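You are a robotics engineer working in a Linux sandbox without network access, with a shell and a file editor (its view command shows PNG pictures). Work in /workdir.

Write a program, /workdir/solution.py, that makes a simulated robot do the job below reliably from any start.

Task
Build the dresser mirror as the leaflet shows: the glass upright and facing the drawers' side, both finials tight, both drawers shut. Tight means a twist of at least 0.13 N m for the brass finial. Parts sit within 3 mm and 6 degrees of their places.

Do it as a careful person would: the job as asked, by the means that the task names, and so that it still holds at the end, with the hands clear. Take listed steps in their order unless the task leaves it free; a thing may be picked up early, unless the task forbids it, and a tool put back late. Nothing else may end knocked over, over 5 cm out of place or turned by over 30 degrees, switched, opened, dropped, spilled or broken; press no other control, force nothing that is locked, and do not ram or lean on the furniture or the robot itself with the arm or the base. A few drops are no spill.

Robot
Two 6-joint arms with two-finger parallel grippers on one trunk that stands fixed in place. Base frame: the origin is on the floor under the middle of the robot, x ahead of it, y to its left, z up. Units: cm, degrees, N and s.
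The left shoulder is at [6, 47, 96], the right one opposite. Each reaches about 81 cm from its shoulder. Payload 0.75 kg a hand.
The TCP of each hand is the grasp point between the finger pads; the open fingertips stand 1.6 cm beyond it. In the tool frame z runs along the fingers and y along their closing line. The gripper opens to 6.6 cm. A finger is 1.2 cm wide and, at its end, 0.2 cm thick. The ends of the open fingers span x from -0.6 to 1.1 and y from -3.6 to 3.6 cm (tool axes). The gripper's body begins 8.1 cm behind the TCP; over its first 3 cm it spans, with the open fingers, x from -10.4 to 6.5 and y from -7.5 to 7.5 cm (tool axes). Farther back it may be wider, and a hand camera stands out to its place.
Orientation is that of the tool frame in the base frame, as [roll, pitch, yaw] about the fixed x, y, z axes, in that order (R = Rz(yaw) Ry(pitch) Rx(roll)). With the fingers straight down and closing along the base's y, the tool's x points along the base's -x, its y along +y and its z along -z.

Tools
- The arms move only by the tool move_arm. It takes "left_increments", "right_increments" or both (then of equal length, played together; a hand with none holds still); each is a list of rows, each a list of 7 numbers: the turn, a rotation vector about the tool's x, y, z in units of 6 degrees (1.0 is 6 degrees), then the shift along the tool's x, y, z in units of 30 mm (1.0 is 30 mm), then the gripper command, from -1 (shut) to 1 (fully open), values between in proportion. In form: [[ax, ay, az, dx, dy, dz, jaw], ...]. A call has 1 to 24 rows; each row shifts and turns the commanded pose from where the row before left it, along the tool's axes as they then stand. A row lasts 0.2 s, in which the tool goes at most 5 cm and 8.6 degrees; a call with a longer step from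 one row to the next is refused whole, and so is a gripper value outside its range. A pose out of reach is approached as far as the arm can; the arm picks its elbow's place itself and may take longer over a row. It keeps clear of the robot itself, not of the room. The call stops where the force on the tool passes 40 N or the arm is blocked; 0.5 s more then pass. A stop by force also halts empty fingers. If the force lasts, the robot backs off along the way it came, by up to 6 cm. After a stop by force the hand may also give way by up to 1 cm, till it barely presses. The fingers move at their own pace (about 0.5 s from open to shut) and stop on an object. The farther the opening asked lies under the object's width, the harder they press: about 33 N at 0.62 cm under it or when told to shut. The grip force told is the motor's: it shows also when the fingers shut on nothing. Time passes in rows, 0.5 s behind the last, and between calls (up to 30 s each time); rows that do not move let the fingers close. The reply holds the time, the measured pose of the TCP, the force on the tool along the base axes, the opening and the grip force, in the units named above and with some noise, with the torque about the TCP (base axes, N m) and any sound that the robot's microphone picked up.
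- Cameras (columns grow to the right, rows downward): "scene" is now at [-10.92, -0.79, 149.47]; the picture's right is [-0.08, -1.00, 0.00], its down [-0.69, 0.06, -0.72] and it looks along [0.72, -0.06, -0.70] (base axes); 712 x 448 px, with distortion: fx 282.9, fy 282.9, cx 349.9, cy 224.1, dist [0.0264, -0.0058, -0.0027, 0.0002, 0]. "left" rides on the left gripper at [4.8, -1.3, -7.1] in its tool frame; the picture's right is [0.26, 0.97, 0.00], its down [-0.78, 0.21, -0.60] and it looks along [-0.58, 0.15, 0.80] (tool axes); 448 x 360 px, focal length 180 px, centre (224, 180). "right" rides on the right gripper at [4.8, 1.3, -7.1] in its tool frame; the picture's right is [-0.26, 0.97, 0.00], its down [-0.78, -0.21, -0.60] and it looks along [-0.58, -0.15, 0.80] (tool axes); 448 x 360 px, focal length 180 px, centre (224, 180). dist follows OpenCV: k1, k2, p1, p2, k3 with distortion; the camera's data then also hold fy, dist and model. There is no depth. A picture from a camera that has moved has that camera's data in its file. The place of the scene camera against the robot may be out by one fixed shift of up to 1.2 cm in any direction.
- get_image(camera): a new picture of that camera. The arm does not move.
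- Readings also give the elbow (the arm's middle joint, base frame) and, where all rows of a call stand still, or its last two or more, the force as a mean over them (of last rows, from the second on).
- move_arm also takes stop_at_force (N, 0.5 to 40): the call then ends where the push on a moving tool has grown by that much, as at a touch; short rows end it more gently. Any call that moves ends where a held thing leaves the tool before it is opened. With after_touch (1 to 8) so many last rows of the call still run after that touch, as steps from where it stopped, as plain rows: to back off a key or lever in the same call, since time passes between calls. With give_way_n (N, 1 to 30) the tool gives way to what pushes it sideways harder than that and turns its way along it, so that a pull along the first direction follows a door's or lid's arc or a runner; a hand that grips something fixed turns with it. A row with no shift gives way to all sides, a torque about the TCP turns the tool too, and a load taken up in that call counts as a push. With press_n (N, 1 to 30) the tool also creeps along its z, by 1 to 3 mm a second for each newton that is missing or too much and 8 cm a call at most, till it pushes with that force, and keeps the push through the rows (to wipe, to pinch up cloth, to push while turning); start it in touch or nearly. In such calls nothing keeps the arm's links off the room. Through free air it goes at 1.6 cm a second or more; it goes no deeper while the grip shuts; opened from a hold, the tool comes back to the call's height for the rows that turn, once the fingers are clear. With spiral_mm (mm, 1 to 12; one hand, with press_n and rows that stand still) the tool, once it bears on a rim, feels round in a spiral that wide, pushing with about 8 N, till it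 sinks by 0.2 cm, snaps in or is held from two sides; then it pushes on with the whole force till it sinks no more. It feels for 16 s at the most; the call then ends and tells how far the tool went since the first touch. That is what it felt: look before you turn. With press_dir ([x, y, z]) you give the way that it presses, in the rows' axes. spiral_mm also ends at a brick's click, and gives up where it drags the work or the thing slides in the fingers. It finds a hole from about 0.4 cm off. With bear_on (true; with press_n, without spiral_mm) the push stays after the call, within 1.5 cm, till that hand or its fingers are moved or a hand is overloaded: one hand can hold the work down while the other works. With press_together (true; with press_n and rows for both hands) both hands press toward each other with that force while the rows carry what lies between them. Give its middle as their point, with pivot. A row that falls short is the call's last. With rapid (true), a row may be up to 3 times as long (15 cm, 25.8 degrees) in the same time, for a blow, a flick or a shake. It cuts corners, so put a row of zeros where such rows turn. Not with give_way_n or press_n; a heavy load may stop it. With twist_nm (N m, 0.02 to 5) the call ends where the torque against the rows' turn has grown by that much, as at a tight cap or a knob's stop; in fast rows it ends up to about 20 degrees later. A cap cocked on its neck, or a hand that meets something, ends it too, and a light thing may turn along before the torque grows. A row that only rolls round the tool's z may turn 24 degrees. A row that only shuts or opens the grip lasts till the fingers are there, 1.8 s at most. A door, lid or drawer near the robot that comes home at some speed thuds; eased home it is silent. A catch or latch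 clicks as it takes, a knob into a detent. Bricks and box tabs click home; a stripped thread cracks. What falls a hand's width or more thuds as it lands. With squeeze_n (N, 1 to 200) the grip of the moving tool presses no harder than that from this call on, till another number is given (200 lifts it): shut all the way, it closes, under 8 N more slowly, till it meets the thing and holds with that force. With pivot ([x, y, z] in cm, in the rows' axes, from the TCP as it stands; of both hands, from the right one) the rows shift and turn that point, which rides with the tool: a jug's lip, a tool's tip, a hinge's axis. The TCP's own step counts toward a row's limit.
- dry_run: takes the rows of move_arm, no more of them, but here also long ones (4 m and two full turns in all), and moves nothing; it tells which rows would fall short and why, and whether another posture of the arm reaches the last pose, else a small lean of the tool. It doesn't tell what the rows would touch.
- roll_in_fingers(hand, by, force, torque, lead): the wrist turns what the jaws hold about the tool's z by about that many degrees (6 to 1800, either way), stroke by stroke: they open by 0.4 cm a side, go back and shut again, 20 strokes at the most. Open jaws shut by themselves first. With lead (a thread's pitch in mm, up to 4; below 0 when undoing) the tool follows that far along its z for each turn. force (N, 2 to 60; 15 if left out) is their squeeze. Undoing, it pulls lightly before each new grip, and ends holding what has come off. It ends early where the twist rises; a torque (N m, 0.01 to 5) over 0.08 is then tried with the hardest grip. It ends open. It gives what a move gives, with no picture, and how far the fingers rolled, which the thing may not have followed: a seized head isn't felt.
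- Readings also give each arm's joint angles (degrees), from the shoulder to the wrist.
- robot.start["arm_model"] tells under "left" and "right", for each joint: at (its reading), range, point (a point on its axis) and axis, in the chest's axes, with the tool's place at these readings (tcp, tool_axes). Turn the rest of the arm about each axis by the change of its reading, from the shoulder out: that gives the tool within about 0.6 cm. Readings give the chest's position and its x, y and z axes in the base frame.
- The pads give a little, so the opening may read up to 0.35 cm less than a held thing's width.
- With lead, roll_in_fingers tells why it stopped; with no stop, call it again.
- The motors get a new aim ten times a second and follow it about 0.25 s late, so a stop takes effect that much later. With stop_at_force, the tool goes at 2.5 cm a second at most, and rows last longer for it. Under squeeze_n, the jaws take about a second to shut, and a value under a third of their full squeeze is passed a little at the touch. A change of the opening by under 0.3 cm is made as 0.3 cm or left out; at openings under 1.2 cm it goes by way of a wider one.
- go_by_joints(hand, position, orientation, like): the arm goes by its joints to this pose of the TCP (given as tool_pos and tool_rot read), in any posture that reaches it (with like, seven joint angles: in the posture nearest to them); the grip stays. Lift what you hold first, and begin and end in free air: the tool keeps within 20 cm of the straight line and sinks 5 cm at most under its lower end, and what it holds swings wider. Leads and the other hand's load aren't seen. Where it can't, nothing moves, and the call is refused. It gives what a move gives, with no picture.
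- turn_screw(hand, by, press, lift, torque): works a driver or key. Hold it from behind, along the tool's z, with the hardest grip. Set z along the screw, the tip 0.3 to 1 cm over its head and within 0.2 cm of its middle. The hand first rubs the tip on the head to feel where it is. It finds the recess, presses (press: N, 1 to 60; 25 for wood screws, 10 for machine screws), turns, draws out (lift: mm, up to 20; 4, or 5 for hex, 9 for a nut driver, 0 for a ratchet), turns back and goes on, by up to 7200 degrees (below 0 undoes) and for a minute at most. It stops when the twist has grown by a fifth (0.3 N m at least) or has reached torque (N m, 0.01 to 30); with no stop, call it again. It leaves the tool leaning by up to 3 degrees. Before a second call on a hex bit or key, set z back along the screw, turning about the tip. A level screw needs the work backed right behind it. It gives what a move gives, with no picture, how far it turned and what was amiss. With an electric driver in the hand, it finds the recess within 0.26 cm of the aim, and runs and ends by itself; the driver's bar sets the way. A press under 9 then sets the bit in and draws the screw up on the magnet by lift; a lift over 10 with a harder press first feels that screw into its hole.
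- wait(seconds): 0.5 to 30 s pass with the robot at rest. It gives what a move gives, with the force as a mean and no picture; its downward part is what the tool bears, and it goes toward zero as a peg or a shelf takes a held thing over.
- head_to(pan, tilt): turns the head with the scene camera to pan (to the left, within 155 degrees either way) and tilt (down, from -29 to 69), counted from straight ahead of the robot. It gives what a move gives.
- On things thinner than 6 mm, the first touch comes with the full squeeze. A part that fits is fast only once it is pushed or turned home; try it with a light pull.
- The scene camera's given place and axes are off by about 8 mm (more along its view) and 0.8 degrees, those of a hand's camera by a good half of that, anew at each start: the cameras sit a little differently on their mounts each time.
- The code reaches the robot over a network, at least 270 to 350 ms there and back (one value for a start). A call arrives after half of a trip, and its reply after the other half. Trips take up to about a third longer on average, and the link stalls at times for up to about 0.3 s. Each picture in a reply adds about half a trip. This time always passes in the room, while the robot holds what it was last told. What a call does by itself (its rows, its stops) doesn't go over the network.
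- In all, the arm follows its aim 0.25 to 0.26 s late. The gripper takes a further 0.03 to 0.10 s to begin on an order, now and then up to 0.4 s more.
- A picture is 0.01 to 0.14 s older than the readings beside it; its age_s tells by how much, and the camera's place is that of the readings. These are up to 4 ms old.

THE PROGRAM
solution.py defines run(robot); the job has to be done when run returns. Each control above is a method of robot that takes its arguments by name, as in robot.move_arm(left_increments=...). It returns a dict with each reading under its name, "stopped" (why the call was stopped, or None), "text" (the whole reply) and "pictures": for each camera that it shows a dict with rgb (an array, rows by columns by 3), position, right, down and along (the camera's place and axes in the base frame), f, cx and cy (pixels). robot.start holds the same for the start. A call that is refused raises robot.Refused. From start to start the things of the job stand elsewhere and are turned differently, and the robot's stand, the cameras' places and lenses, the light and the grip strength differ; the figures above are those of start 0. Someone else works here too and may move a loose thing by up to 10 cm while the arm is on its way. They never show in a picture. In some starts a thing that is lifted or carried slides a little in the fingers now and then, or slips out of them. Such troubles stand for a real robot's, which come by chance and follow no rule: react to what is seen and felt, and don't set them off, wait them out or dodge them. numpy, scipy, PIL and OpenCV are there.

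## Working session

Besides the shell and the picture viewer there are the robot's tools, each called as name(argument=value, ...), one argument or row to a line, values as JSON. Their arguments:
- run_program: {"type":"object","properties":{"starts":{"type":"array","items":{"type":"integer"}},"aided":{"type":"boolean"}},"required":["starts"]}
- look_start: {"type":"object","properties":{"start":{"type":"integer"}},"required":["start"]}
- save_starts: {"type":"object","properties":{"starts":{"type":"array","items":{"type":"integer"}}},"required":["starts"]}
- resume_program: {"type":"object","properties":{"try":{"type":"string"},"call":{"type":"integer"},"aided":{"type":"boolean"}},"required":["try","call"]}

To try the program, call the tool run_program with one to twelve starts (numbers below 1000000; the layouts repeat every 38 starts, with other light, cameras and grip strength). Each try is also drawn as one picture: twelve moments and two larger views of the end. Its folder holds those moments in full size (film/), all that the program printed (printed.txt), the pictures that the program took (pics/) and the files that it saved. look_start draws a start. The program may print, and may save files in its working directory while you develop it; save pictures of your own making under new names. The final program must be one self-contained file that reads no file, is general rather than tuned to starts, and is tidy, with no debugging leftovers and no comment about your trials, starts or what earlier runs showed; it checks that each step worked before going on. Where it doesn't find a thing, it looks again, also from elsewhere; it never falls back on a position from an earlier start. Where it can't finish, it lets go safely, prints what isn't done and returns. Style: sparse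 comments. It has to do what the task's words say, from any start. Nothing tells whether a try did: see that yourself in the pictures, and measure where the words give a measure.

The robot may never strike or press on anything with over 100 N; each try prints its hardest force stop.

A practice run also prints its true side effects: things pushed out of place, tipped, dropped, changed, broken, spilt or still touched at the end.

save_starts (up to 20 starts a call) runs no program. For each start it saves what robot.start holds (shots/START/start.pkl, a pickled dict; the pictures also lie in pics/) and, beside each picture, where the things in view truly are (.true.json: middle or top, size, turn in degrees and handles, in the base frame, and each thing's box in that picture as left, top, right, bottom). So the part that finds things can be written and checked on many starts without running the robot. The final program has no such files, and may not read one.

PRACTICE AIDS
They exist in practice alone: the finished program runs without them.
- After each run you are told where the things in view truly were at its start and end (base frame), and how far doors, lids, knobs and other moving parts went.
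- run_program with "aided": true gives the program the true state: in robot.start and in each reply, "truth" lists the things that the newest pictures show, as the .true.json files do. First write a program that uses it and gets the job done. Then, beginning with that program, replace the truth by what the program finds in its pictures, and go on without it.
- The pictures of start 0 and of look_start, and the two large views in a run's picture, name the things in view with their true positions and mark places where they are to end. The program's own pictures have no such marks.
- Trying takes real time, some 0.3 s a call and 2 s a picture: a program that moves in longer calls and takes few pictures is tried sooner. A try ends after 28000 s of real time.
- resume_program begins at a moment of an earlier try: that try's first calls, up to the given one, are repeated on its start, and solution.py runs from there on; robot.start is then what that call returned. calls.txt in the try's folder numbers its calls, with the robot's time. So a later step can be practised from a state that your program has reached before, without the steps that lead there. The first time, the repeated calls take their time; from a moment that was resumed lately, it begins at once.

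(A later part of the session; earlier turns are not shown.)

```bash
cd /workdir/dev; cat src/j_find.py src/k_grasp.py
```

```text
# ---------------------------------------------------------------- finding things

def resting(kind, *turns):
    """The shape turned about x or y by so many degrees, set down on z = 0 with its middle over the origin."""
    shape, poses = SHAPES[kind], []
    for steps in turns:
        T = np.eye(4)
        for axis, degrees in zip((X, Y, X), steps):
            T = turn(axis, degrees * DEG) @ T
        middle = apply(T, (shape.low + shape.high) / 2)
        poses.append(shift(-middle[0], -middle[1], -apply(T, shape.corners)[:, 2].min()) @ T)
    return np.array(poses)


RESTS = {"plinth": np.eye(4)[None],
         "upright": resting("upright", (0, -90), (0, 90), (90, 0), (-90, 0)),
         "mirror": resting("mirror", (0, 0), (-90, 0), (90, 0)),
         "rail": resting("rail", (0, 0), (103, 0)),
         "drawer": resting("drawer", (0, 0), (182.5, 0), (0, 90, -2), (0, -90, -2), (-90, 0)),
         "finial": resting("finial", (0, -90), (0, 0))}
FIXTURES = {"mirror": [shift(*BLOCKS)],
            "upright": [shift(-15.85, y, 1.9) @ turn(Y, -90 * DEG) for y in (-5, -11)]}
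RIMMED_BOARD = Shape(box(-37, 37, -16, 16, -1, 0, BOARD) + box(-45, 45, -20, 23, -1.1, -1, TABLE), 50)


class Skin:
    """Points spread over what can be seen of a shape, with their normals and hues, and its edges from many sides."""

    def __init__(self, shape, count=260):
        rng, hits, edges, shots = np.random.default_rng(0), [], [], 60
        self.centre, radius = (shape.low + shape.high) / 2, norm(shape.high - shape.low) / 2
        blank = Picture(dict(rgb=np.zeros((128, 128, 3)), f=240, cx=64, cy=64, along=Z, right=X, position=0 * Z))
        turns = Rotation.random(shots, random_state=0).as_matrix()
        for R in turns:
            rays = np.column_stack([rng.uniform(-0.01, 0.01, (150, 2)), np.ones(150)]) @ R.T
            eye = self.centre - 100 * radius * R[:, 2]
            depth, material, normal, _ = cast([(shape, np.eye(4))], eye, rays)
            hits.append(np.column_stack([eye + depth[:, None] * rays, normal, HUE[material]])[material != NOTHING])
            outline = Outline(blank, pose(R, self.centre - 4 * radius * R[:, 2]), [(shape, np.eye(4))], 0)
            i = np.linspace(0, len(outline.points) - 1, 70).astype(int)
            length = np.sqrt(outline.clearness[i]) * len(outline.points) * radius / 40 / len(i)
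            edges.append(np.column_stack([outline.points[i], outline.tangents[i], length]))
        hits = rng.permutation(np.vstack(hits))
        self.area = 16 * radius ** 2 * len(hits) / (150 * shots) / count
        self.points, self.normals, self.hues = hits[:count, :3], hits[:count, 3:6], hits[:count, 6].astype(int)
        self.sides, self.edges = -turns[:, :, 2], np.array(edges)


SKINS = {kind: Skin(RIMMED_BOARD, 900) if kind == "board" else Skin(shape) for kind, shape in SHAPES.items()}
SKINS["leaflet"] = Skin(LEAFLET_SHAPE, 1200)


class Leftover:
    """The colours and edges in a picture that the known things do not account for."""

    def __init__(self, world, picture):
        self.picture, self.camera = picture, picture.camera.pose()
        uv = np.mgrid[1:picture.height + 1:3, 1:picture.width + 1:3][::-1]
        rays = picture.rays(self.camera, uv.reshape(2, -1).T)
        depth, material = cast(world.placed()[1], self.camera[:3, 3], rays)[:2]
        y = apply(inv(world.board.pose()), self.camera[:3, 3] + depth[:, None] * rays)[:, 1]

        def enlarged(values):
            return np.kron(values.reshape(uv.shape[1:]), np.ones((3, 3), np.uint8))[:picture.height, :picture.width]

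        def spread(mask, width):
            return cv2.dilate(enlarged(mask), np.ones((width, width))) > 0

        self.depth = enlarged(depth)
        self.gain = picture.hues - 0.5
        self.gain[ANY] = 0
        outside = world.board.known & (np.isin(material, (NOTHING, ROBOT)) | (y < -19.5))
        for hue in (RED, BUFF, YELLOW):
            self.gain[hue][spread(outside | (HUE[material] == hue), 4) & (self.gain[hue] > 0)] = 0
        self.bare_table = ~spread(outside | (material != TABLE) | (y > 30), 9)
        bare = self.bare_table | ~spread(material != BOARD, 9)
        self.edges = (np.array([cv2.dilate(m, np.ones((2, 2))) for m in picture.edge_maps]) - 0.4) * bare

    def score(self, skin, poses):
        """Pixels of the right hue or on an edge, less those that are not, which a shape would cover at each pose."""
        local, f = inv(self.camera) @ poses, self.picture.f

        def sight(points):
            depth = np.maximum(points[..., 2], 1)
            uv = points[..., :2] / depth[..., None] * f + self.picture.centre
            pixels = self.picture.pixels(uv)
            seen = self.picture.contains(uv, 0) & (depth > 1) & (np.linalg.norm(points, axis=2) < self.depth[pixels] + 1)
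            return pixels, seen * f / depth

        points, normals = apply(local, skin.points), skin.normals @ np.swapaxes(local[:, :3, :3], 1, 2)
        pixels, scale = sight(points)
        size = np.maximum(-np.einsum("nki,nki->nk", points, normals), 0) * scale ** 3 / f
        colour = 2 * skin.area * (size * self.gain[(skin.hues, *pixels)]).sum(1)
        edges = skin.edges[((inv(local)[:, :3, 3] - skin.centre) @ skin.sides.T).argmax(1)]
        points = apply(local, edges[..., :3])
        across = np.cross(points, edges[..., 3:6] @ np.swapaxes(local[:, :3, :3], 1, 2))
        direction = np.round(np.arctan2(across[..., 1], across[..., 0]) / math.pi * DIRECTIONS).astype(int) % DIRECTIONS
        pixels, scale = sight(points)
        return colour + 3 * (edges[..., 6] * scale * self.edges[(direction, *pixels)]).sum(1)


def climb(score, states, widths, rng, keep):
    """Hill climbing from the best of the states, not all in one place; returns them from the best down, with scores."""
    states = states[np.argsort(-score(states))[:20 * keep]]
    crowding = np.tril(np.linalg.norm(states[:, None, :2] - states[:, :2], axis=2) < 6).sum(1)
    states = states[crowding <= keep / 2][:keep]
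    for scale in (1, 0.7, 0.5, 0.3, 0.2, 0.1):
        trials = states[:, None] + scale * np.asarray(widths) * rng.normal(size=(len(states), 14, len(widths)))
        trials[:, 0] = states
        scores = score(trials.reshape(-1, len(widths))).reshape(len(states), -1)
        states = trials[np.arange(len(states)), scores.argmax(1)]
    order = np.argsort(-scores.max(1))
    return states[order], scores.max(1)[order]


def ground_poses(states):
    """Poses on a level from x, y, z and heading."""
    return shifts(states[..., :3]) @ spins(2, states[..., 3])


def find_board(world, picture):
    leftover, board = Leftover(world, picture), world.board
    states = world.rng.uniform((30, -40, BOARD_HEIGHT, -115 * DEG), (75, 40, BOARD_HEIGHT, -65 * DEG), (1500, 4))
    best = climb(lambda s: leftover.score(SKINS["board"], ground_poses(s)), states, (2, 3, 0, 0.06), world.rng, 12)[0][0]
    board.reset(None, ground_poses(best), spread6((1.2, 1.2, 0.3), (0.1, 0.1, 1.5)))
    board.known = True
    world.balance(picture)
    fit = world.fit(picture, [board])
    board.known = board in fit.support and fit.support[board].share > 0.6
    if not board.known:
        fit.undo()
    return board.known


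def find_leaflet(world, picture):
    """The pose in the board's frame where the leaflet covers most white and least table, or None."""
    leftover, B = Leftover(world, picture), world.board.pose()
    bright = soft_step(((picture.smooth / world.white[picture.camera]).min(2) - 1.1) / 0.1)
    leftover.gain[GREY] = bright * picture.hues[GREY] * (leftover.depth < 1000) - picture.hues[BUFF] - 0.1

    def score(s):
        behind_board = s[:, 1] - 21 * np.abs(np.sin(s[:, 3])) > 15
        return leftover.score(SKINS["leaflet"], B @ ground_poses(s)) * behind_board

    states = world.rng.uniform((-55, 17, -BOARD_THICKNESS, -0.5), (55, 40, -BOARD_THICKNESS, 0.5), (2000, 4))
    states, scores = climb(score, states, (3, 3, 0, 0.1), world.rng, 24)
    say('leaflet', states[0], scores[0])
    return ground_poses(states[0]) if scores[0] > 500 else None


def level(world, part, points):
    """Height in the board's frame of what bears the part at these places of that frame."""
    on_board = (np.abs(points[..., :2]) < (37, 16)).all(-1)
    height = np.where(on_board, 0, -BOARD_THICKNESS)
    if part.kind == "upright":
        height = np.where((np.abs(points[..., :2] - (-24, -8)) < 5.5).all(-1), 0.8, height)
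    if world.plinth.known:
        local = apply(inv(world.plinth.pose()) @ world.board.pose(), points[..., :3] * (1, 1, 0))
        height = np.where((np.abs(local[..., :2]) < (11.2, 5.2)).all(-1), PLINTH_TOP, height)
    return height


def grounded(world, part, states, rest):
    """Poses in the board's frame at these places and headings; from beside the board a part may lean on its edge."""
    places = np.column_stack([states[:, :2], level(world, part, states)])
    poses = ground_poses(np.column_stack([places, states[:, 3]])) @ rest
    beyond = np.abs(places[:, :2]) - (37, 16)
    outward = np.eye(3)[beyond.argmax(1)] * np.sign(places)
    reach = np.einsum("nki,ni->nk", apply(poses, part.corners) - places[:, None], outward).max(1)
    leans = (0 < beyond.max(1)) & (beyond.max(1) < reach - 0.3) & (part.kind != "finial")
    hinges = shifts(places + outward * reach[:, None]) @ spins(2, np.arctan2(outward[:, 1], outward[:, 0]))
    return hinges @ spins(1, leans * BOARD_THICKNESS / np.maximum(reach + beyond.max(1), 1)) @ inv(hinges) @ poses


def likely_places(world, part, leftovers, rest, near):
    """A few distinct poses, in the board's frame, where the part at that rest covers what is left over."""
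    skin, B, rng = SKINS[part.kind], world.board.pose(), world.rng
    hue = YELLOW if part.kind == "finial" else RED
    seeds = []
    for leftover in leftovers:
        clues = [(leftover.gain[hue] > 0.2, skin.points[skin.hues == hue], 1200)]
        if part.kind == "drawer":
            # Its pale wood has the table's colour.
            clues.append((leftover.bare_table & (leftover.edges.max(0) > 0.35), skin.edges[..., :3].reshape(-1, 3), 2400))
        for mask, marks, count in clues:
            if mask.any():
                C, yaw = inv(B) @ leftover.camera, rng.uniform(-math.pi, math.pi, count)
                rays = leftover.picture.rays(C, rng.choice(np.argwhere(mask)[:, ::-1], count))
                mark = (spins(2, yaw)[:, :3, :3] @ apply(rest, rng.choice(marks, count))[..., None])[..., 0]
                mark[::8, 2] += PLINTH_TOP
                spots = C[:3, 3] + rays * ((mark[:, 2] - C[2, 3]) / np.minimum(rays[:, 2], -0.01))[:, None] - mark
                seeds.append(np.column_stack([spots, yaw]))
    states = np.vstack(seeds or [np.zeros((0, 4))])
    ok = (np.abs(states[:, :2] - (0, 2)) < (62, 22)).all(1)
    if near is not None:
        ok &= np.linalg.norm(states[:, :2] - apply(inv(B), near)[:2], axis=1) < 18
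    if not ok.any():
        return []

    def score(s):
        poses = B @ grounded(world, part, s, rest)
        return sum(leftover.score(skin, poses) for leftover in leftovers)

    size, distinct = norm(part.shape.high - part.shape.low), []
    states, scores = climb(score, states[ok], (0.3 + size / 25, 0.3 + size / 25, 0, 0.1 + 1.5 / size), rng, 70)
    for state in states[scores > max(0.25 * scores[0], 8)]:
        if all(norm(state[:2] - s[:2]) > 1 + size / 10 or abs(math.sin(state[3] - s[3])) > 0.4 for s in distinct):
            distinct.append(state)
    either_way = [s + (0, 0, 0, a) for s in distinct[:3] for a in (0, math.pi)[:1 + (part.kind != "rail")]]
    return grounded(world, part, np.array(either_way), rest) if distinct else []


def try_place(world, part, T, doubt, pictures):
    """Puts the part at T on the board and fits it to the pictures; returns their support for it."""
    middle = apply(T, part.centre)
    part.reset(world.board, T, doubt, inv(T) @ shift(*middle))
    part.known, supports = True, []
    for picture in pictures:
        supports += world.fit(picture, [part]).support.values()
    shares, amounts, merits = np.reshape(supports, (-1, 3)).T
    return Support(shares @ amounts / max(amounts.sum(), 1), amounts.sum(), merits.sum())


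FLAT, ASKEW = spread6((0.4, 0.4, 0.03), (0.2, 0.2, 4)), spread6((0.5, 0.5, 0.5), (7, 7, 5))


def find(world, part, pictures, near=None, share=0.6):
    """Searches pictures that were all taken from where the cameras are now."""
    part.known, saved, trials = False, world.belief.save(), []
    leftovers = [Leftover(world, picture) for picture in pictures]

    def consider(poses, doubt, enough=0.8):
        for T in poses:
            support = try_place(world, part, T, doubt, pictures)
            colour = sum(leftover.score(SKINS[part.kind], part.pose()[None])[0] for leftover in leftovers)
            world.belief.restore(saved)
            part.known = False
            trials.append((support.merit * (colour > 8 and support.amount > 15), support.share, T, doubt))
        trials.sort(key=lambda t: -t[0])
        return bool(trials) and trials[0][0] > 0 and trials[0][1] > enough

    seat = [] if part.seat is None else [inv(world.board.pose()) @ world.plinth.pose() @ part.seat]
    if not consider(FIXTURES.get(part.kind, []) + seat, FLAT, 0.68):
        for i, rest in enumerate(RESTS[part.kind]):
            good = consider(likely_places(world, part, leftovers, rest, near), FLAT)
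            if good and i == 0 and not part.seen:
                break
        else:
            consider([t[2] for t in trials[:3]], ASKEW)
    world.trials = trials
    if trials and trials[0][0] > 0 and trials[0][1] > share:
        try_place(world, part, *trials[0][2:], pictures)
        as_packed = not part.seen and any(trials[0][2] is T for T in FIXTURES.get(part.kind, []))
        part.examined = as_packed if part.kind == "upright" else near is not None
        part.seen, part.doubted = True, False
        if seat and trials[0][2] is seat[0]:
            part.attach(world.plinth)
            part.fitted = True
    return part.known


def find_in_hand(world, arm, picture):
    """Seeks a held part that has swung about the pads."""
    part, pinch, saved = arm.held, shift(*arm.grasp.pinch), world.belief.save()

    def swung(angle):
        world.belief.restore(saved)
        part.mean = pinch @ turn(Y, angle) @ inv(pinch) @ part.mean
        world.unsettle(part, 1.5)
        support = world.fit(picture, [part]).support.get(part)
        return support.merit if support and support.share > 0.65 else 0

    angle = max(np.radians(np.arange(-90, 91, 10)), key=swung)
    say('  swung', angle / DEG, swung(angle))
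    if not swung(angle):
        world.belief.restore(saved)


# ---------------------------------------------------------------- choosing grasps

PAD_X, STAND_OFF, LIFT, FINIAL_HEADINGS = 0.3, 5.0, 4.0, 18
# tool: the hand's pose on the held part; pick: its pose while the fingers shut; pinch: a point of the tool
Grasp = collections.namedtuple("Grasp", "tool pick pinch width opening cost")


def grasps_about(point, closing, width, cost=0.0, depth=1.1, slack=2.4, angles=range(0, 360, 15), lean=0):
    """Grasps that pinch at a point from all round the closing line."""
    ahead = -Z if abs(closing[2]) < 0.5 else -X
    base = pose(frame(ahead, np.cross(closing, ahead)), point)
    pinch = np.array([PAD_X, 0, depth])
    return [Grasp(*[base @ turn(Y, angle * DEG) @ turn(X, a * DEG) @ turn(Z, flip) @ shift(*-pinch) for a in (0, lean)],
                  pinch, width, min(width + slack + abs(lean) / 20, FULL_OPENING), cost)
            for angle in angles for flip in (0, math.pi)]


def grasp_set(kind, *families):
    """The grasps whose way in is not blocked by the part itself, as a Grasp of arrays."""
    grasps = Grasp(*map(np.array, zip(*itertools.chain(*families))))
    if kind is None:
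        return grasps
    hands = hand_boxes(grasps.pick[:, None] @ shifts(np.outer((0, -1.5, -3, -STAND_OFF), Z)), grasps.opening[:, None])
    return nth(grasps, clearance(hands, boxes_of(SHAPES[kind])).min(1) > 0.3)


def nth(grasps, i):
    return Grasp(*[a[i] for a in grasps])


GRASPS = {
    "plinth": grasp_set(None, *[
        grasps_about((s * x, y, PLINTH_TOP - 0.3), closing, width, abs(angle) / 20, 1.4, 1.1, (angle,))
        for s in BOTH for x, y, closing, width in ((10.36, MORTISE_Y, X, 1.68), (MORTISE_X, 3.56, Y, 3.28))
        for angle in (0, -7, 7, -14, 14, -20, 20)]),
    "upright": grasp_set("upright", *[grasps_about((0, 0, z), Y, 2.0, (z - 6) ** 2 / 30 + depth / 2, depth)
                                      for z in (4.5, 7, 10, 13.5) for depth in (0.5, 1.15)],
                         grasps_about((0, 0, 6), X, 2.2, 0.8, 1.15)),
    "mirror": grasp_set("mirror", *[
        grasps_about((x, 0, 13.0), Y, 1.28, abs(x) / 5 + abs(lean) / 7, 0.9, angles=range(-60, 61, 10), lean=lean)
        for x in (-3, 0, 3) for lean in (0, -8, 8, -16, 16, -24, 24)]),
    "rail": grasp_set("rail", grasps_about((0, 0, 2.45), Y, 1.16, 0, 0.9, angles=range(0, 360, 10)),
                      *[grasps_about((s * 6.5, 0, 0.75), Y, 2.4, 2, 1.45) for s in BOTH]),
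    "drawer": grasp_set("drawer", *[grasps_about((s * 2.685, y, 2.1), X, 0.4, y / 3, 1.0, 1.8)
                                    for s in BOTH for y in (2.0, 2.6, 3.4)],
                        grasps_about((0, 2.8, 2.0), X, 5.77, 5, 0.8),
                        *[grasps_about((x, y, z), Y, width, cost, depth, 1.8, range(-50, 51, 10)) for x in (-0.9, 0, 0.9)
                          for y, z, width, cost, depth in ((8.22, 2.4, 0.43, 3, 1.2), (-0.32, 3.0, 0.64, 5, 1.5))]),
    "finial": grasp_set("finial", grasps_about((0, 0, FINIAL_BELT), Y, 2.4, 0, 0.5, angles=(0,)),
                        *[grasps_about((0, 0, FINIAL_BELT), Y, 2.4, cost, depth, slack, range(30, 150, 15))
                          for cost, depth, slack in ((0, 1.1, 2.2), (1, 1.3, 1.1))],
                        *[grasps_about((0.3, 0.45 * s, 1.85), unit((0, -0.45 * s, 1)), 3.75, 8 + 4 * abs(s), 1.3, 2.2,
                                       range(-52, 53, 4)) for s in (-1, 0, 1)]),
}
# The edges of the open fingers on a drawer's front, astride its knob.
PUSHES = np.array([pose(frame((0, math.sin(a), -math.cos(a)), Y), (0, -0.63, 1.9)) @ shift(-0.81, 0, -1.65)
                   for a in np.radians([11, 9, 13, 7, 16, 4])])
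PUSH_OPENING = 3.2


def grasp_costs(arm, tools, openings, ways, fixed, slack=0.0):
    """Cost of each grasp along each way of a part (ways x stages x 4 x 4); the hand is open at the last stage."""
    def room_at(q, opening):
        poses, halves = arm_boxes(arm.side, q, opening)
        halves[-BULKY:] -= slack
        return clearance((poses, halves), fixed, 1.0)

    costs = np.full((len(ways), len(tools)), np.inf)
    i, j = np.nonzero(np.einsum("wk,gk->wg", ways[:, -1, 2, :3], tools[:, :3, 2]) < 0.1)
    stages = [(k, 0) for k in range(ways.shape[1])][::-1] + [(-1, STAND_OFF / 2)]
    q = np.zeros((0, len(i), 6))
    for k, back in stages:
        step = inverse(arm.side, ways[i, k] @ tools[j] @ shift(z=-back))
        q = np.concatenate([q, step[None]])
        ok = np.isfinite(strain(step)) & (np.abs(step - q[0]).max(1) < 1.2)
        i, j, q = i[ok], j[ok], q[:, ok]
    if len(i):
        room = room_at(q[0], openings[j])
        i, j, q, room = i[room > 0.1], j[room > 0.1], q[:, room > 0.1], room[room > 0.1]
    if len(i):
        on_the_way = room_at(q[1:], openings[j]).min(0)
        costs[i, j] = np.where(on_the_way > 0.2, strain(q).mean(0) + strain(q).max(0) + 2 - room - on_the_way, np.inf)
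    return costs


def lowered(poses):
    """Ways that come down on the poses from above."""
    return np.stack([shift(z=LIFT) @ poses, poses], axis=1)


def alike(part, T):
    """Poses that look the same as T, as far as the grasps tell them apart."""
    if part.kind == "finial" and abs(T[2, 2]) < 0.7:
        return pose(frame(T[:3, 2], Z), T[:3, 3]) @ spins(2, np.radians([0, -9, 9, -18, 18]))
    count = {"finial": FINIAL_HEADINGS, "rail": 2}.get(part.kind, 1)
    return T @ spins(2, np.arange(count) * 2 * math.pi / count)


def free_spots(world, part, keep_off=(), count=300):
    """Resting poses for a part on the board or the table, well clear of everything else."""
    B, rng, rests = world.board.pose(), world.rng, RESTS[part.kind]
    usual = {"upright": [0, 1], "finial": [0, 1]}.get(part.kind, [0])
    rests = rests[usual + [(rests[:, 2, :3] @ part.pose()[2, :3]).argmax()] * (part.kind != "mirror")]
    states = rng.uniform((-58, -19, 0, -math.pi), (58, 20, 0, math.pi), (40 * count, 4))
    states[::2, :2] = apply(inv(B), rng.uniform((30, -22, 0), (54, 22, 0), (20 * count, 3)))[:, :2]
    states[:, 2] = level(world, part, states)
    poses = ground_poses(states) @ rests[rng.integers(len(rests), size=len(states))]
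    outline = apply(poses, part.corners)
    footprint = states[:, None, :3] + (outline - states[:, None, :3]) * (0.6 if part.kind == "upright" else 1)
    even = np.all([level(world, part, footprint + d) == states[:, 2:3] for d in (X, -X, Y, -Y)], axis=(0, 2))
    poses = B @ poses[even & (outline[..., 1].min(1) > TABLE_SPAN[2] + 1.5)]
    poses = poses[np.linalg.norm(poses[:, None, :2, 3] - SHOULDER[:2] * [(1, 1), (1, -1)], axis=2).min(1) < 62]
    floor = apply(poses, part.shape.corners)[..., 2].min(1)
    things, halves = joined([world.obstacles(but=[part]), *keep_off])
    tops = things[:, 2, 3] + (np.abs(things[:, 2, :3]) * halves).sum(1)
    room = np.zeros(len(poses))
    for height in np.unique(floor.round()):
        here = floor.round() == height
        above = tops > floor[here].max() + 0.4
        room[here] = clearance(moved(poses[here], part.boxes), (things[above], halves[above]), 3.0)
    return poses[room > 2.2][:count]


def plan_carry(world, part, ways, keep_off=()):
    """First carry on the cheapest route that brings a part along one of the ways.

    Returns the arm, the grasp, the part's pose that the grasp refers to, and either the number of the way or a
    pose to lay the part down in for a new grasp. With keep_off, the part is only cleared away from those boxes.
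    """
    grasps, fixed = GRASPS[part.kind], world.obstacles(but=[part])

    def costs(tools, along, among, slack=0.0):
        return np.array([grasp_costs(arm, tools, grasps.opening, along, among, slack) for arm in world.arms])

    starts = alike(part, part.pose())
    take = costs(grasps.pick, lowered(starts), fixed)
    if np.isinf(take).all():
        take = costs(grasps.pick, lowered(starts), fixed, slack=0.4)
    take += grasps.cost + part.failures[:, None]
    give = costs(grasps.tool, ways, world.obstacles(but=world.parts) if keep_off else fixed)
    total, spots = take.min(1) + give.min(1), None
    for count, good_enough in ((300, 6), (1200, 14)):
        if total.min() < good_enough and (spots is not None or not keep_off):
            break
        places = free_spots(world, part, keep_off, count)
        lay = costs(grasps.tool, lowered(places), fixed)
        again = lay + grasps.cost
        onward = give.min(1)
        for _ in range(3):
            rest = np.minimum((again + onward[:, None]).min((0, 2)), 100) + 4
            onward = np.minimum(give.min(1), (lay + rest[:, None]).min(1))
        relayed = take.min(1) + (lay + rest[:, None]).min(1)
        if keep_off and spots is None or relayed.min() < total.min():
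            total, spots = relayed, places[(lay + rest[:, None]).argmin(1)]
    if total.min() > (200 if keep_off else 90):
        say('noplan', part.kind, part.middle(), 'take %.1f give %.1f' % (take.min(), give.min()))
        raise Trouble(f"no grasp brings the {part.kind} to its place")
    a, g = np.unravel_index(total.argmin(), total.shape)
    target = int(give[a, :, g].argmin()) if spots is None else spots[a, g]
    say('plan', part.kind, world.arms[a].name, g, 'cost %.1f' % total.min(), 'take %.1f' % take[a, :, g].min(), 'spot %s' % target[:3, 3] if spots is not None else 'direct')
    return world.arms[a], g, starts[take[a, :, g].argmin()], target
```

```bash
cd /workdir/dev; cat src/m_skills.py src/n_plinth.py
```

```text
# ---------------------------------------------------------------- looking, taking and laying down

SURVEY_SPOTS = [((-17, -1), (19, -1)), ((-22, 9), (24, -9)), ((-3, 0), (30, 8)), ((-35, -5), (42, -5))]


class Handler(World):
    def go(self, arm, q):
        arm.follow(arm.paced(route(arm, q, self.obstacles(arm))))
        arm.adrift = np.abs(q - arm.angles()).max() > 1.5 * DEG

    def has_room(self, arm, T):
        """Whether the arm reaches a tool pose with room round its links and the hand's body."""
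        q = inverse(arm.side, T)
        if np.isnan(q).any() or (q < LOWER).any() or (q > UPPER).any():
            return False
        poses, halves = arm_boxes(arm.side, q, 0)
        return clearance((poses[-BULKY:], halves[-BULKY:]), self.obstacles(arm)) > -0.4

    def angles_for(self, arm, T):
        if not self.has_room(arm, T):
            raise Trouble(f"the {arm.name} arm lacks reach or room")
        return inverse(arm.side, T)

    def go_to_pose(self, arm, T):
        self.go(arm, self.angles_for(arm, T))

    def withdraw(self, arm):
        if travel(arm.angles(), REST) > 6:
            self.go(arm, REST)

    def approach(self, arm, T, direction, stroke=1.6, gain=0.8):
        q = self.angles_for(arm, T)
        arm.approach(q, direction, stroke)
        arm.learn(q, gain)

    def look(self, arm=None):
        """Takes a picture in and marks the parts that it does not bear out."""
        for hand in self.arms:
            if hand.held and not hand.holds():
                raise Trouble(f"the {hand.held.kind} has slipped from the fingers")
            if hand.held:
                self.unsettle(hand.held, 0.1)
        picture = self.shoot(arm)
        picture.support = self.absorb(picture)
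        for part, support in picture.support.items():
            if support.amount > 25 and not 0.45 < support.share < 0.65:
                part.doubted = support.share < 0.5
        return picture

    def sits_well(self, arm):
        """Looks whether the held part lies between the pads about as planned."""
        part, grasp = arm.held, arm.grasp
        picture = self.look(arm)
        if picture.support[part].share < 0.55:
            find_in_hand(self, arm, picture)
            return False
        off = apply(part.mean @ grasp.tool, grasp.pinch) - grasp.pinch
        say('  sits', np.round(off, 2), picture.support[part])
        return part.kind != "finial" or norm(off) < 0.7

    def watch(self, arm, points, distance, slope=65, unlike=(), along=None):
        """Brings an empty hand's camera to bear on the points."""
        arm.jaw = FULL_OPENING
        self.go(arm, viewpoint(arm, np.array(points), distance, self.obstacles(arm), slope, unlike, along))

    def nearest_arm(self, point):
        return self.arms[int(point[1] < 0)]

    def find_board(self):
        """Finds the board by the head's camera, and sets the hands' cameras by it and the large parts."""
        for arm in self.arms:
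            self.fit(self.shoot(arm), list(arm.fingers.values()))
            self.withdraw(arm)
        for pan, tilt in ((0, 46), (20, 46), (-20, 46), (0, 35), (0, 58)):
            self.call("head_to", pan=pan, tilt=tilt)
            picture = self.shoot()
            if find_board(self, picture):
                break
        else:
            raise Trouble("the project board is not in sight")
        self.leaflet = None
        self.leaflet = find_leaflet(self, picture)
        large = {p: p.seen for p in self.parts if not p.known and p.kind not in ("drawer", "finial")}
        for part in large:
            find(self, part, [picture], share=0.68)
        for arm, spot in zip(self.arms, SURVEY_SPOTS[0]):
            self.watch(arm, self.patch(*spot), 27, 75)
            self.look(arm)
        for part, seen in large.items():
            part.known, part.seen = False, seen

    def patch(self, x, y):
        return apply(self.board.pose(), [(x + a, y + b, 2) for a in (-8, 8) for b in (-6, 6)])

    def survey(self):
        """Finds all parts that are not known: first round where they were last, then from new places each round."""
        last = [apply(inv(self.board.pose()), p.middle())[:2] for p in self.parts if p.seen and not p.known]
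        for spots in [(spot, spot) for spot in last] + SURVEY_SPOTS:
            missing = [p for p in self.parts if not p.known]
            if not missing:
                return
            viewers = []
            for arm, spot in zip(self.arms, spots):
                points = self.patch(*spot)
                if spots[0] is spots[1] and arm is not self.nearest_arm(points.mean(0)):
                    self.withdraw(arm)
                else:
                    viewers.append((arm, points))
            for arm, points in viewers:
                self.watch(arm, points, 27, 75)
            pictures = [self.look()] + [self.look(arm) for arm, _ in viewers]
            for share, part in itertools.product((0.84, 0.68), missing):
                if not part.known:
                    find(self, part, pictures, share=share)

    def confirm(self, arm, part):
        """Makes sure by the hand's camera that a part still lies as planned; returns the picture."""
        before, middle = part.pose(), part.middle()
        picture = self.look(arm)
        if picture.support[part].share < 0.58 and not part.fitted:
            find(self, part, [picture], middle)
        turned = gap(before, part.pose())[3:]
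        if not part.known or norm(part.middle() - middle) > 1.5 or norm(turned) > 20 * DEG:
            raise Trouble(f"the {part.kind} is not where it was")
        return picture

    def examine(self, part):
        """Seeks a part anew from near by; how a finial lies cannot be told from afar."""
        arm = self.nearest_arm(part.middle())
        self.withdraw(self.other(arm))
        self.watch(arm, part.landmarks(), 13, 65)
        self.unsettle(part, 3)
        if not find(self, part, [self.look(arm)], part.middle()):
            raise Trouble(f"the {part.kind} is not where it was")

    def find_groove(self, part):
        """Looks at an upright from all round, to tell which way it is rolled."""
        arm, merits = self.nearest_arm(part.middle()), np.zeros(4)
        rolls, doubt = spins(2, np.arange(4) * math.pi / 2), spread6(0.15, 1)
        self.withdraw(self.other(arm))
        for angle, slope in ((90, 35), (180, 65), (-90, 35)):
            points = apply(part.pose(), np.outer((GROOVE_END, UPRIGHT_LENGTH), Z))
            self.watch(arm, points, 15, slope, along=heading(points[1] - points[0]) + angle * DEG)
            picture, saved = self.confirm(arm, part), self.belief.save()
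            for k, T in enumerate(inv(self.board.pose()) @ part.pose() @ rolls):
                support = try_place(self, part, T, doubt, [picture])
                merits[k] += support.merit - 0.3 * support.amount
                self.belief.restore(saved)
            say('  groove', merits)
        part.turn_over(part.pose() @ rolls[merits.argmax()])
        part.loosen(doubt)
        part.examined = True

    def reach_for(self, arm, part, grasp, stand_off, near):
        """Brings the open fingers round the part, checking by sight on the way."""
        def tool(back):
            return part.pose() @ grasp.pick @ shift(z=-back)

        def error(back):
            return apply(inv(tool(back)) @ arm.pose(), grasp.pinch) - grasp.pinch

        tolerance = np.array([0.12 if part is self.plinth else 0.25, (grasp.opening - grasp.width) / 8, 0.35])
        self.withdraw(self.other(arm))
        arm.jaw = grasp.opening
        easy = np.isfinite(strain(inverse(arm.side, tool(stand_off)))) and self.has_room(arm, tool(stand_off))
        self.go_to_pose(arm, tool(stand_off if easy else near))
        self.confirm(arm, part)
        for attempt in range(5):
            self.approach(arm, tool(near), tool(0)[:3, 2], gain=2 / (attempt + 2.3))
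            if not attempt:
                self.confirm(arm, part)
            if norm(error(near) / tolerance) < 1:
                break
        say('  near', np.round(error(near), 2))
        arm.follow(arm.line(tool(0), 0.5, start=tool(near)), keep_lead=True)
        say('  reached', np.round(error(0), 2))
        if part is self.plinth:
            # A finger that stands on the mortise's rim is rubbed across until it drops in.
            for a, b in ((0, -0.45), (-0.45, 0.45)):
                if error(0)[2] < -0.25:
                    arm.follow(arm.line(tool(0) @ shift(b), 0.15, start=tool(0) @ shift(a)))
                    say('  rubbed', np.round(error(0), 2))
        elif norm(error(0) / (0.35, 2 * tolerance[1], 0.35)) > 1:
            arm.learn(inverse(arm.side, tool(0)), 0.8)
            self.approach(arm, tool(0), tool(0)[:3, 2], 2.5)

    def take(self, arm, part, g):
        grasp = nth(GRASPS[part.kind], g)
        stand_off, near = (3.2, 1.3) if part is self.plinth else (STAND_OFF, 2.2)
        attempt = self.arms.index(arm), g
        part.failures[attempt] += 1
        self.reach_for(arm, part, grasp, stand_off, near)
        arm.set_jaw(0)
        lean = norm(gap(grasp.tool, grasp.pick)[3:])
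        if not -0.6 < arm.opening - grasp.width < 0.3 + 3 * lean or arm.opening < 0.12:
            self.let_go(arm, grasp.opening, near)
            self.unsettle(part, 1)
            part.doubted = part is not self.plinth
            raise Trouble(f"the fingers missed the {part.kind}")
        part.failures[attempt] -= 1
        # The pads square the part up and centre it between them.
        actual, closing = inv(part.pose()) @ arm.pose(), grasp.tool[:3, 1]
        pinch = apply(actual, grasp.pinch)
        pinch -= closing * ((pinch - apply(grasp.tool, grasp.pinch)) @ closing)
        swing = np.cross(actual[:3, 1], closing)
        at_pinch = pose(rot(swing / np.sinc(norm(swing) / math.pi)) @ actual[:3, :3], pinch)
        part.reset(arm.joints, shift(*grasp.pinch) @ inv(at_pinch), spread6((0.15, 0.06, 0.15), (1.5, 2.5, 1.2)), at_pinch)
        arm.held, arm.grasp, part.fitted = part, grasp, False

    def let_go(self, arm, opening, back=STAND_OFF):
        arm.held = None
        arm.set_jaw(opening)
        for way in (back, back / 2):
            T = arm.pose() @ shift(z=-way)
            if np.isfinite(inverse(arm.side, T)).all():
                return arm.follow(arm.line(T))

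    def come_to_rest(self, part, doubt=FLAT):
        """Takes the part to lie flat below where it is."""
        T, rests = inv(self.board.pose()) @ part.pose(), RESTS[part.kind]
        rest = rests[(rests[:, 2, :3] @ T[2, :3]).argmax()]
        middle, R = apply(T, part.centre), T[:3, :3] @ rest[:3, :3].T
        height = 0 if part is self.plinth else level(self, part, middle)
        T = ground_poses(np.array([*middle[:2], height, math.atan2(R[1, 0] - R[0, 1], R[0, 0] + R[1, 1])])) @ rest
        part.reset(self.board, T, doubt, inv(T) @ shift(*apply(T, part.centre)))

    def lay_down(self, arm, T):
        part, on_board = arm.held, inv(self.board.pose()) @ T

        def tool(height):
            return shift(z=height) @ self.board.pose() @ on_board @ inv(part.mean)

        self.go_to_pose(arm, tool(LIFT))
        self.look(arm)
        self.approach(arm, tool(0.7), -Z)
        arm.follow(arm.line(tool(-0.05), 0.2, start=tool(0.7)), keep_lead=True)
        if not arm.holds():
            raise Trouble(f"the {part.kind} has slipped from the fingers")
        self.come_to_rest(part)
        self.let_go(arm, arm.grasp.opening)
        self.look(arm)

    def put_away(self, arm):
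        """Lays the held part down at the nearest spot that suits the grasp."""
        part, opening = arm.held, np.array([arm.grasp.opening])
        for count in (300, 1500):
            spots = free_spots(self, part, count=count)
            costs = grasp_costs(arm, inv(part.mean)[None], opening, lowered(spots), self.obstacles(but=[part]))[:, 0]
            if np.isfinite(costs).any():
                return self.lay_down(arm, spots[(costs + np.linalg.norm(spots[:, :3, 3] - part.middle(), axis=1) / 25).argmin()])
        raise Trouble(f"there is no room to lay the {part.kind} down")

    def set_down(self, arm):
        """Last resort: lowers the held part until it meets something, and lets go there."""
        part, start = arm.held, arm.pose()
        drops = np.arange(0.5, 40, 0.5)
        room = clearance(moved(shifts(np.outer(drops, -Z)) @ part.pose(), part.boxes), self.obstacles(but=[part]))
        with contextlib.suppress(Trouble):
            arm.follow(arm.line(shift(z=-drops[np.argmax(room < 0)]) @ start, 0.5))
        self.come_to_rest(part, ASKEW)
        part.doubted = True
        self.let_go(arm, arm.grasp.opening)

    def lift(self, arm):
        """Raises the held part; a mirror that binds between its blocks is rocked free. Returns whether it rose."""
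        picked = last = arm.pose()
        if arm.held is not self.mirror:
            arm.follow(arm.line(shift(z=LIFT) @ picked))
            return True
        sway, height = np.zeros(3), LIFT / 2
        for _ in range(8):
            goal = shift(*sway + height * Z) @ picked
            arm.follow(arm.line(goal, 0.3, start=last))
            last, lag = goal, picked[:3, 3] + height * Z - arm.pose()[:3, 3]
            say('  lag', height, np.round(lag, 2))
            if lag[2] > 0.7:
                across = self.mirror.pose()[:3, 1]
                sway = np.clip(-1.25 * sway, -1.3, 1.3) if sway.any() else 0.7 * across * np.sign(lag @ across)
            elif height < LIFT:
                height += LIFT / 4
            else:
                return True
        return False

    def bring(self, part, ways, keep_off=()):
        """Picks a part up, with a change of grasp if need be; returns the arm and the way that it can go."""
        if part.kind == "finial" and not part.examined:
            self.examine(part)
        if part.kind == "upright" and not part.examined:
            self.find_groove(part)
        for _ in range(4):
            arm, g, T, target = plan_carry(self, part, ways, keep_off)
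            part.turn_over(T)
            self.take(arm, part, g)
            picked = arm.pose()
            if not (self.lift(arm) and self.sits_well(arm)):
                arm.follow(arm.line(shift(z=0.2) @ picked, 0.6))
                self.come_to_rest(part, ASKEW)
                part.doubted = True
                part.failures[self.arms.index(arm), g] += 1
                self.let_go(arm, arm.grasp.opening)
                raise Trouble(f"the {part.kind} does not come up well in the fingers")
            if isinstance(target, int):
                return arm, target
            self.lay_down(arm, target)
            if keep_off:
                return None
        raise Trouble(f"the {part.kind} cannot be taken the right way")


# ---------------------------------------------------------------- sliding the plinth within reach of both arms

SMALL = ("rail", "drawer", "finial")


def plinth_state(world):
    T = inv(world.board.pose()) @ world.plinth.pose()
    return np.array([T[0, 3], T[1, 3], 0, heading(T[:3, 0])])


def plinth_hull(world, states):
    """The plinth's box at these states, raised so that the board does not count as in its way."""
    return moved(world.board.pose() @ ground_poses(states), boxes([-11.2, 11.2, -5.2, 5.2, 0.4, PLINTH_TOP]))


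def fixtures_and_their_parts(world):
    """Boxes that the plinth has to go round."""
    stay = [p for p in world.known() if p.kind in ("mirror", "upright") and not p.fitted]
    poses, halves = world.board.hull()
    return joined([(poses[1:], halves[1:])] + [p.hull() for p in stay])


def awkwardness(world, states):
    """Grows with the reach to the uprights, and as the drawers' side turns away, leaves the board or is too near."""
    poses = ground_poses(states)
    tops = apply(world.board.pose() @ poses, [(-MORTISE_X, MORTISE_Y, 0), (MORTISE_X, MORTISE_Y, 0)])
    reach = np.linalg.norm(tops[..., :2] - SHOULDER[:2] * [(1, 1), (1, -1)], axis=-1).max(-1)
    overhang = -16 - apply(poses, [(-11.2, -5.2, 0), (11.2, -5.2, 0)])[..., 1].min(-1)
    return (np.maximum(reach, 51.5) + (wrap(states[..., 3]) / (12 * DEG)) ** 2 + 0.3 * np.maximum(overhang + 0.5, 0) ** 2
            + 0.8 * np.maximum(39.5 - tops[..., 0].min(-1), 0))


def work_spot(world):
    states = np.array([(x, y, 0, a * DEG) for x in np.arange(-15, 25, 0.5) for y in np.arange(-13, 2, 0.5)
                       for a in range(-12, 13, 4)])
    room = clearance(plinth_hull(world, states), fixtures_and_their_parts(world))
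    states = states[room > 1.3]
    return states[(awkwardness(world, states) + 0.01 * states[:, 1] - 0.1 * room[room > 1.3]).argmin()]


def plan_slide(world, goal):
    """A way of the plinth's states to goal, the loose parts that lie in it, and an arm and grasp for its first stretch."""
    start, hard, rng = plinth_state(world), fixtures_and_their_parts(world), world.rng
    loose = [p for p in world.parts if p.known and p.kind in SMALL]
    tight, options = clearance(plinth_hull(world, start), hard), []
    turning = wrap(goal[3] - start[3])
    for n in range(300):
        end = np.array([*goal[:3], start[3] + turning - 2 * math.pi * np.sign(turning) * (n % 2) * (abs(turning) > 2)])
        vias = start + np.sort(rng.random((2, 4)), axis=0) * (end - start) + rng.normal(0, (2.5, 2.5, 0, 0), (2, 4))
        corners = [start, *vias[:min(n // 2, 1 + (n > 100))], end]
        steps = [norm((b - a) * (1, 1, 0, 12)) for a, b in zip(corners, corners[1:])]
        way = np.vstack([np.linspace(a, b, math.ceil(d), endpoint=False)
                         for a, b, d in zip(corners, corners[1:], steps)] + [end])
        hull = plinth_hull(world, way)
        if clearance(hull, hard, 1.2).min() >= min(tight - 0.1, 1.1) and np.abs(way[:, 1]).max() < 13.5:
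            hit = [p for p in loose if clearance(hull, p.hull(), 1.5).min() < 1.3]
            options.append((sum(steps) + 2 * len(steps) + 25 * len(hit), way, hit))
    grasps, fixed, plans = GRASPS["plinth"], world.obstacles(but=[world.plinth] + loose), []
    for cost, way, hit in sorted(options, key=lambda o: o[0])[:12]:
        poses = world.board.pose() @ ground_poses(way)
        tools = poses[:, None] @ grasps.tool
        q = np.array([inverse(arm.side, tools) for arm in world.arms])
        costs = strain(q) + np.array([strain(inverse(arm.side, tools @ shift(z=-3))) for arm in world.arms])
        costs[:, 1:][np.abs(np.diff(q, axis=1)).max(-1) > 1] = np.inf
        for a, arm in enumerate(world.arms):
            ok = np.isfinite(costs[a])
            if ok.any():
                room = clearance(arm_boxes(arm.side, q[a][ok], np.broadcast_to(grasps.opening, ok.shape)[ok]), fixed, 1)
                costs[a][ok] += np.where(room > 0.7, 0, np.inf)
        stretches, first = [], 0
        while first < len(way) - 1:
            worst = np.maximum.accumulate(costs[:, first:], axis=1)
            count = np.isfinite(worst).sum(1)
            if count.max() < 2:
                break
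            merit = count - 3 * np.where(np.isfinite(worst), worst, 0).max(1) - 3 * (grasps.cost + world.plinth.failures)
            a, g = np.unravel_index(np.where(count >= count.max() - 3 * (first + count.max() < len(way)), merit, -1e9).argmax(), merit.shape)
            stretches.append((world.arms[a], g, poses[first:first + max(count[a, g], 2)]))
            first += len(stretches[-1][2]) - 1
        else:
            plans.append((cost + 15 * len(stretches), way, hit, stretches))
    if not plans:
        raise Trouble("the plinth cannot be slid within reach")
    return min(plans, key=lambda p: p[0])[1:]
```

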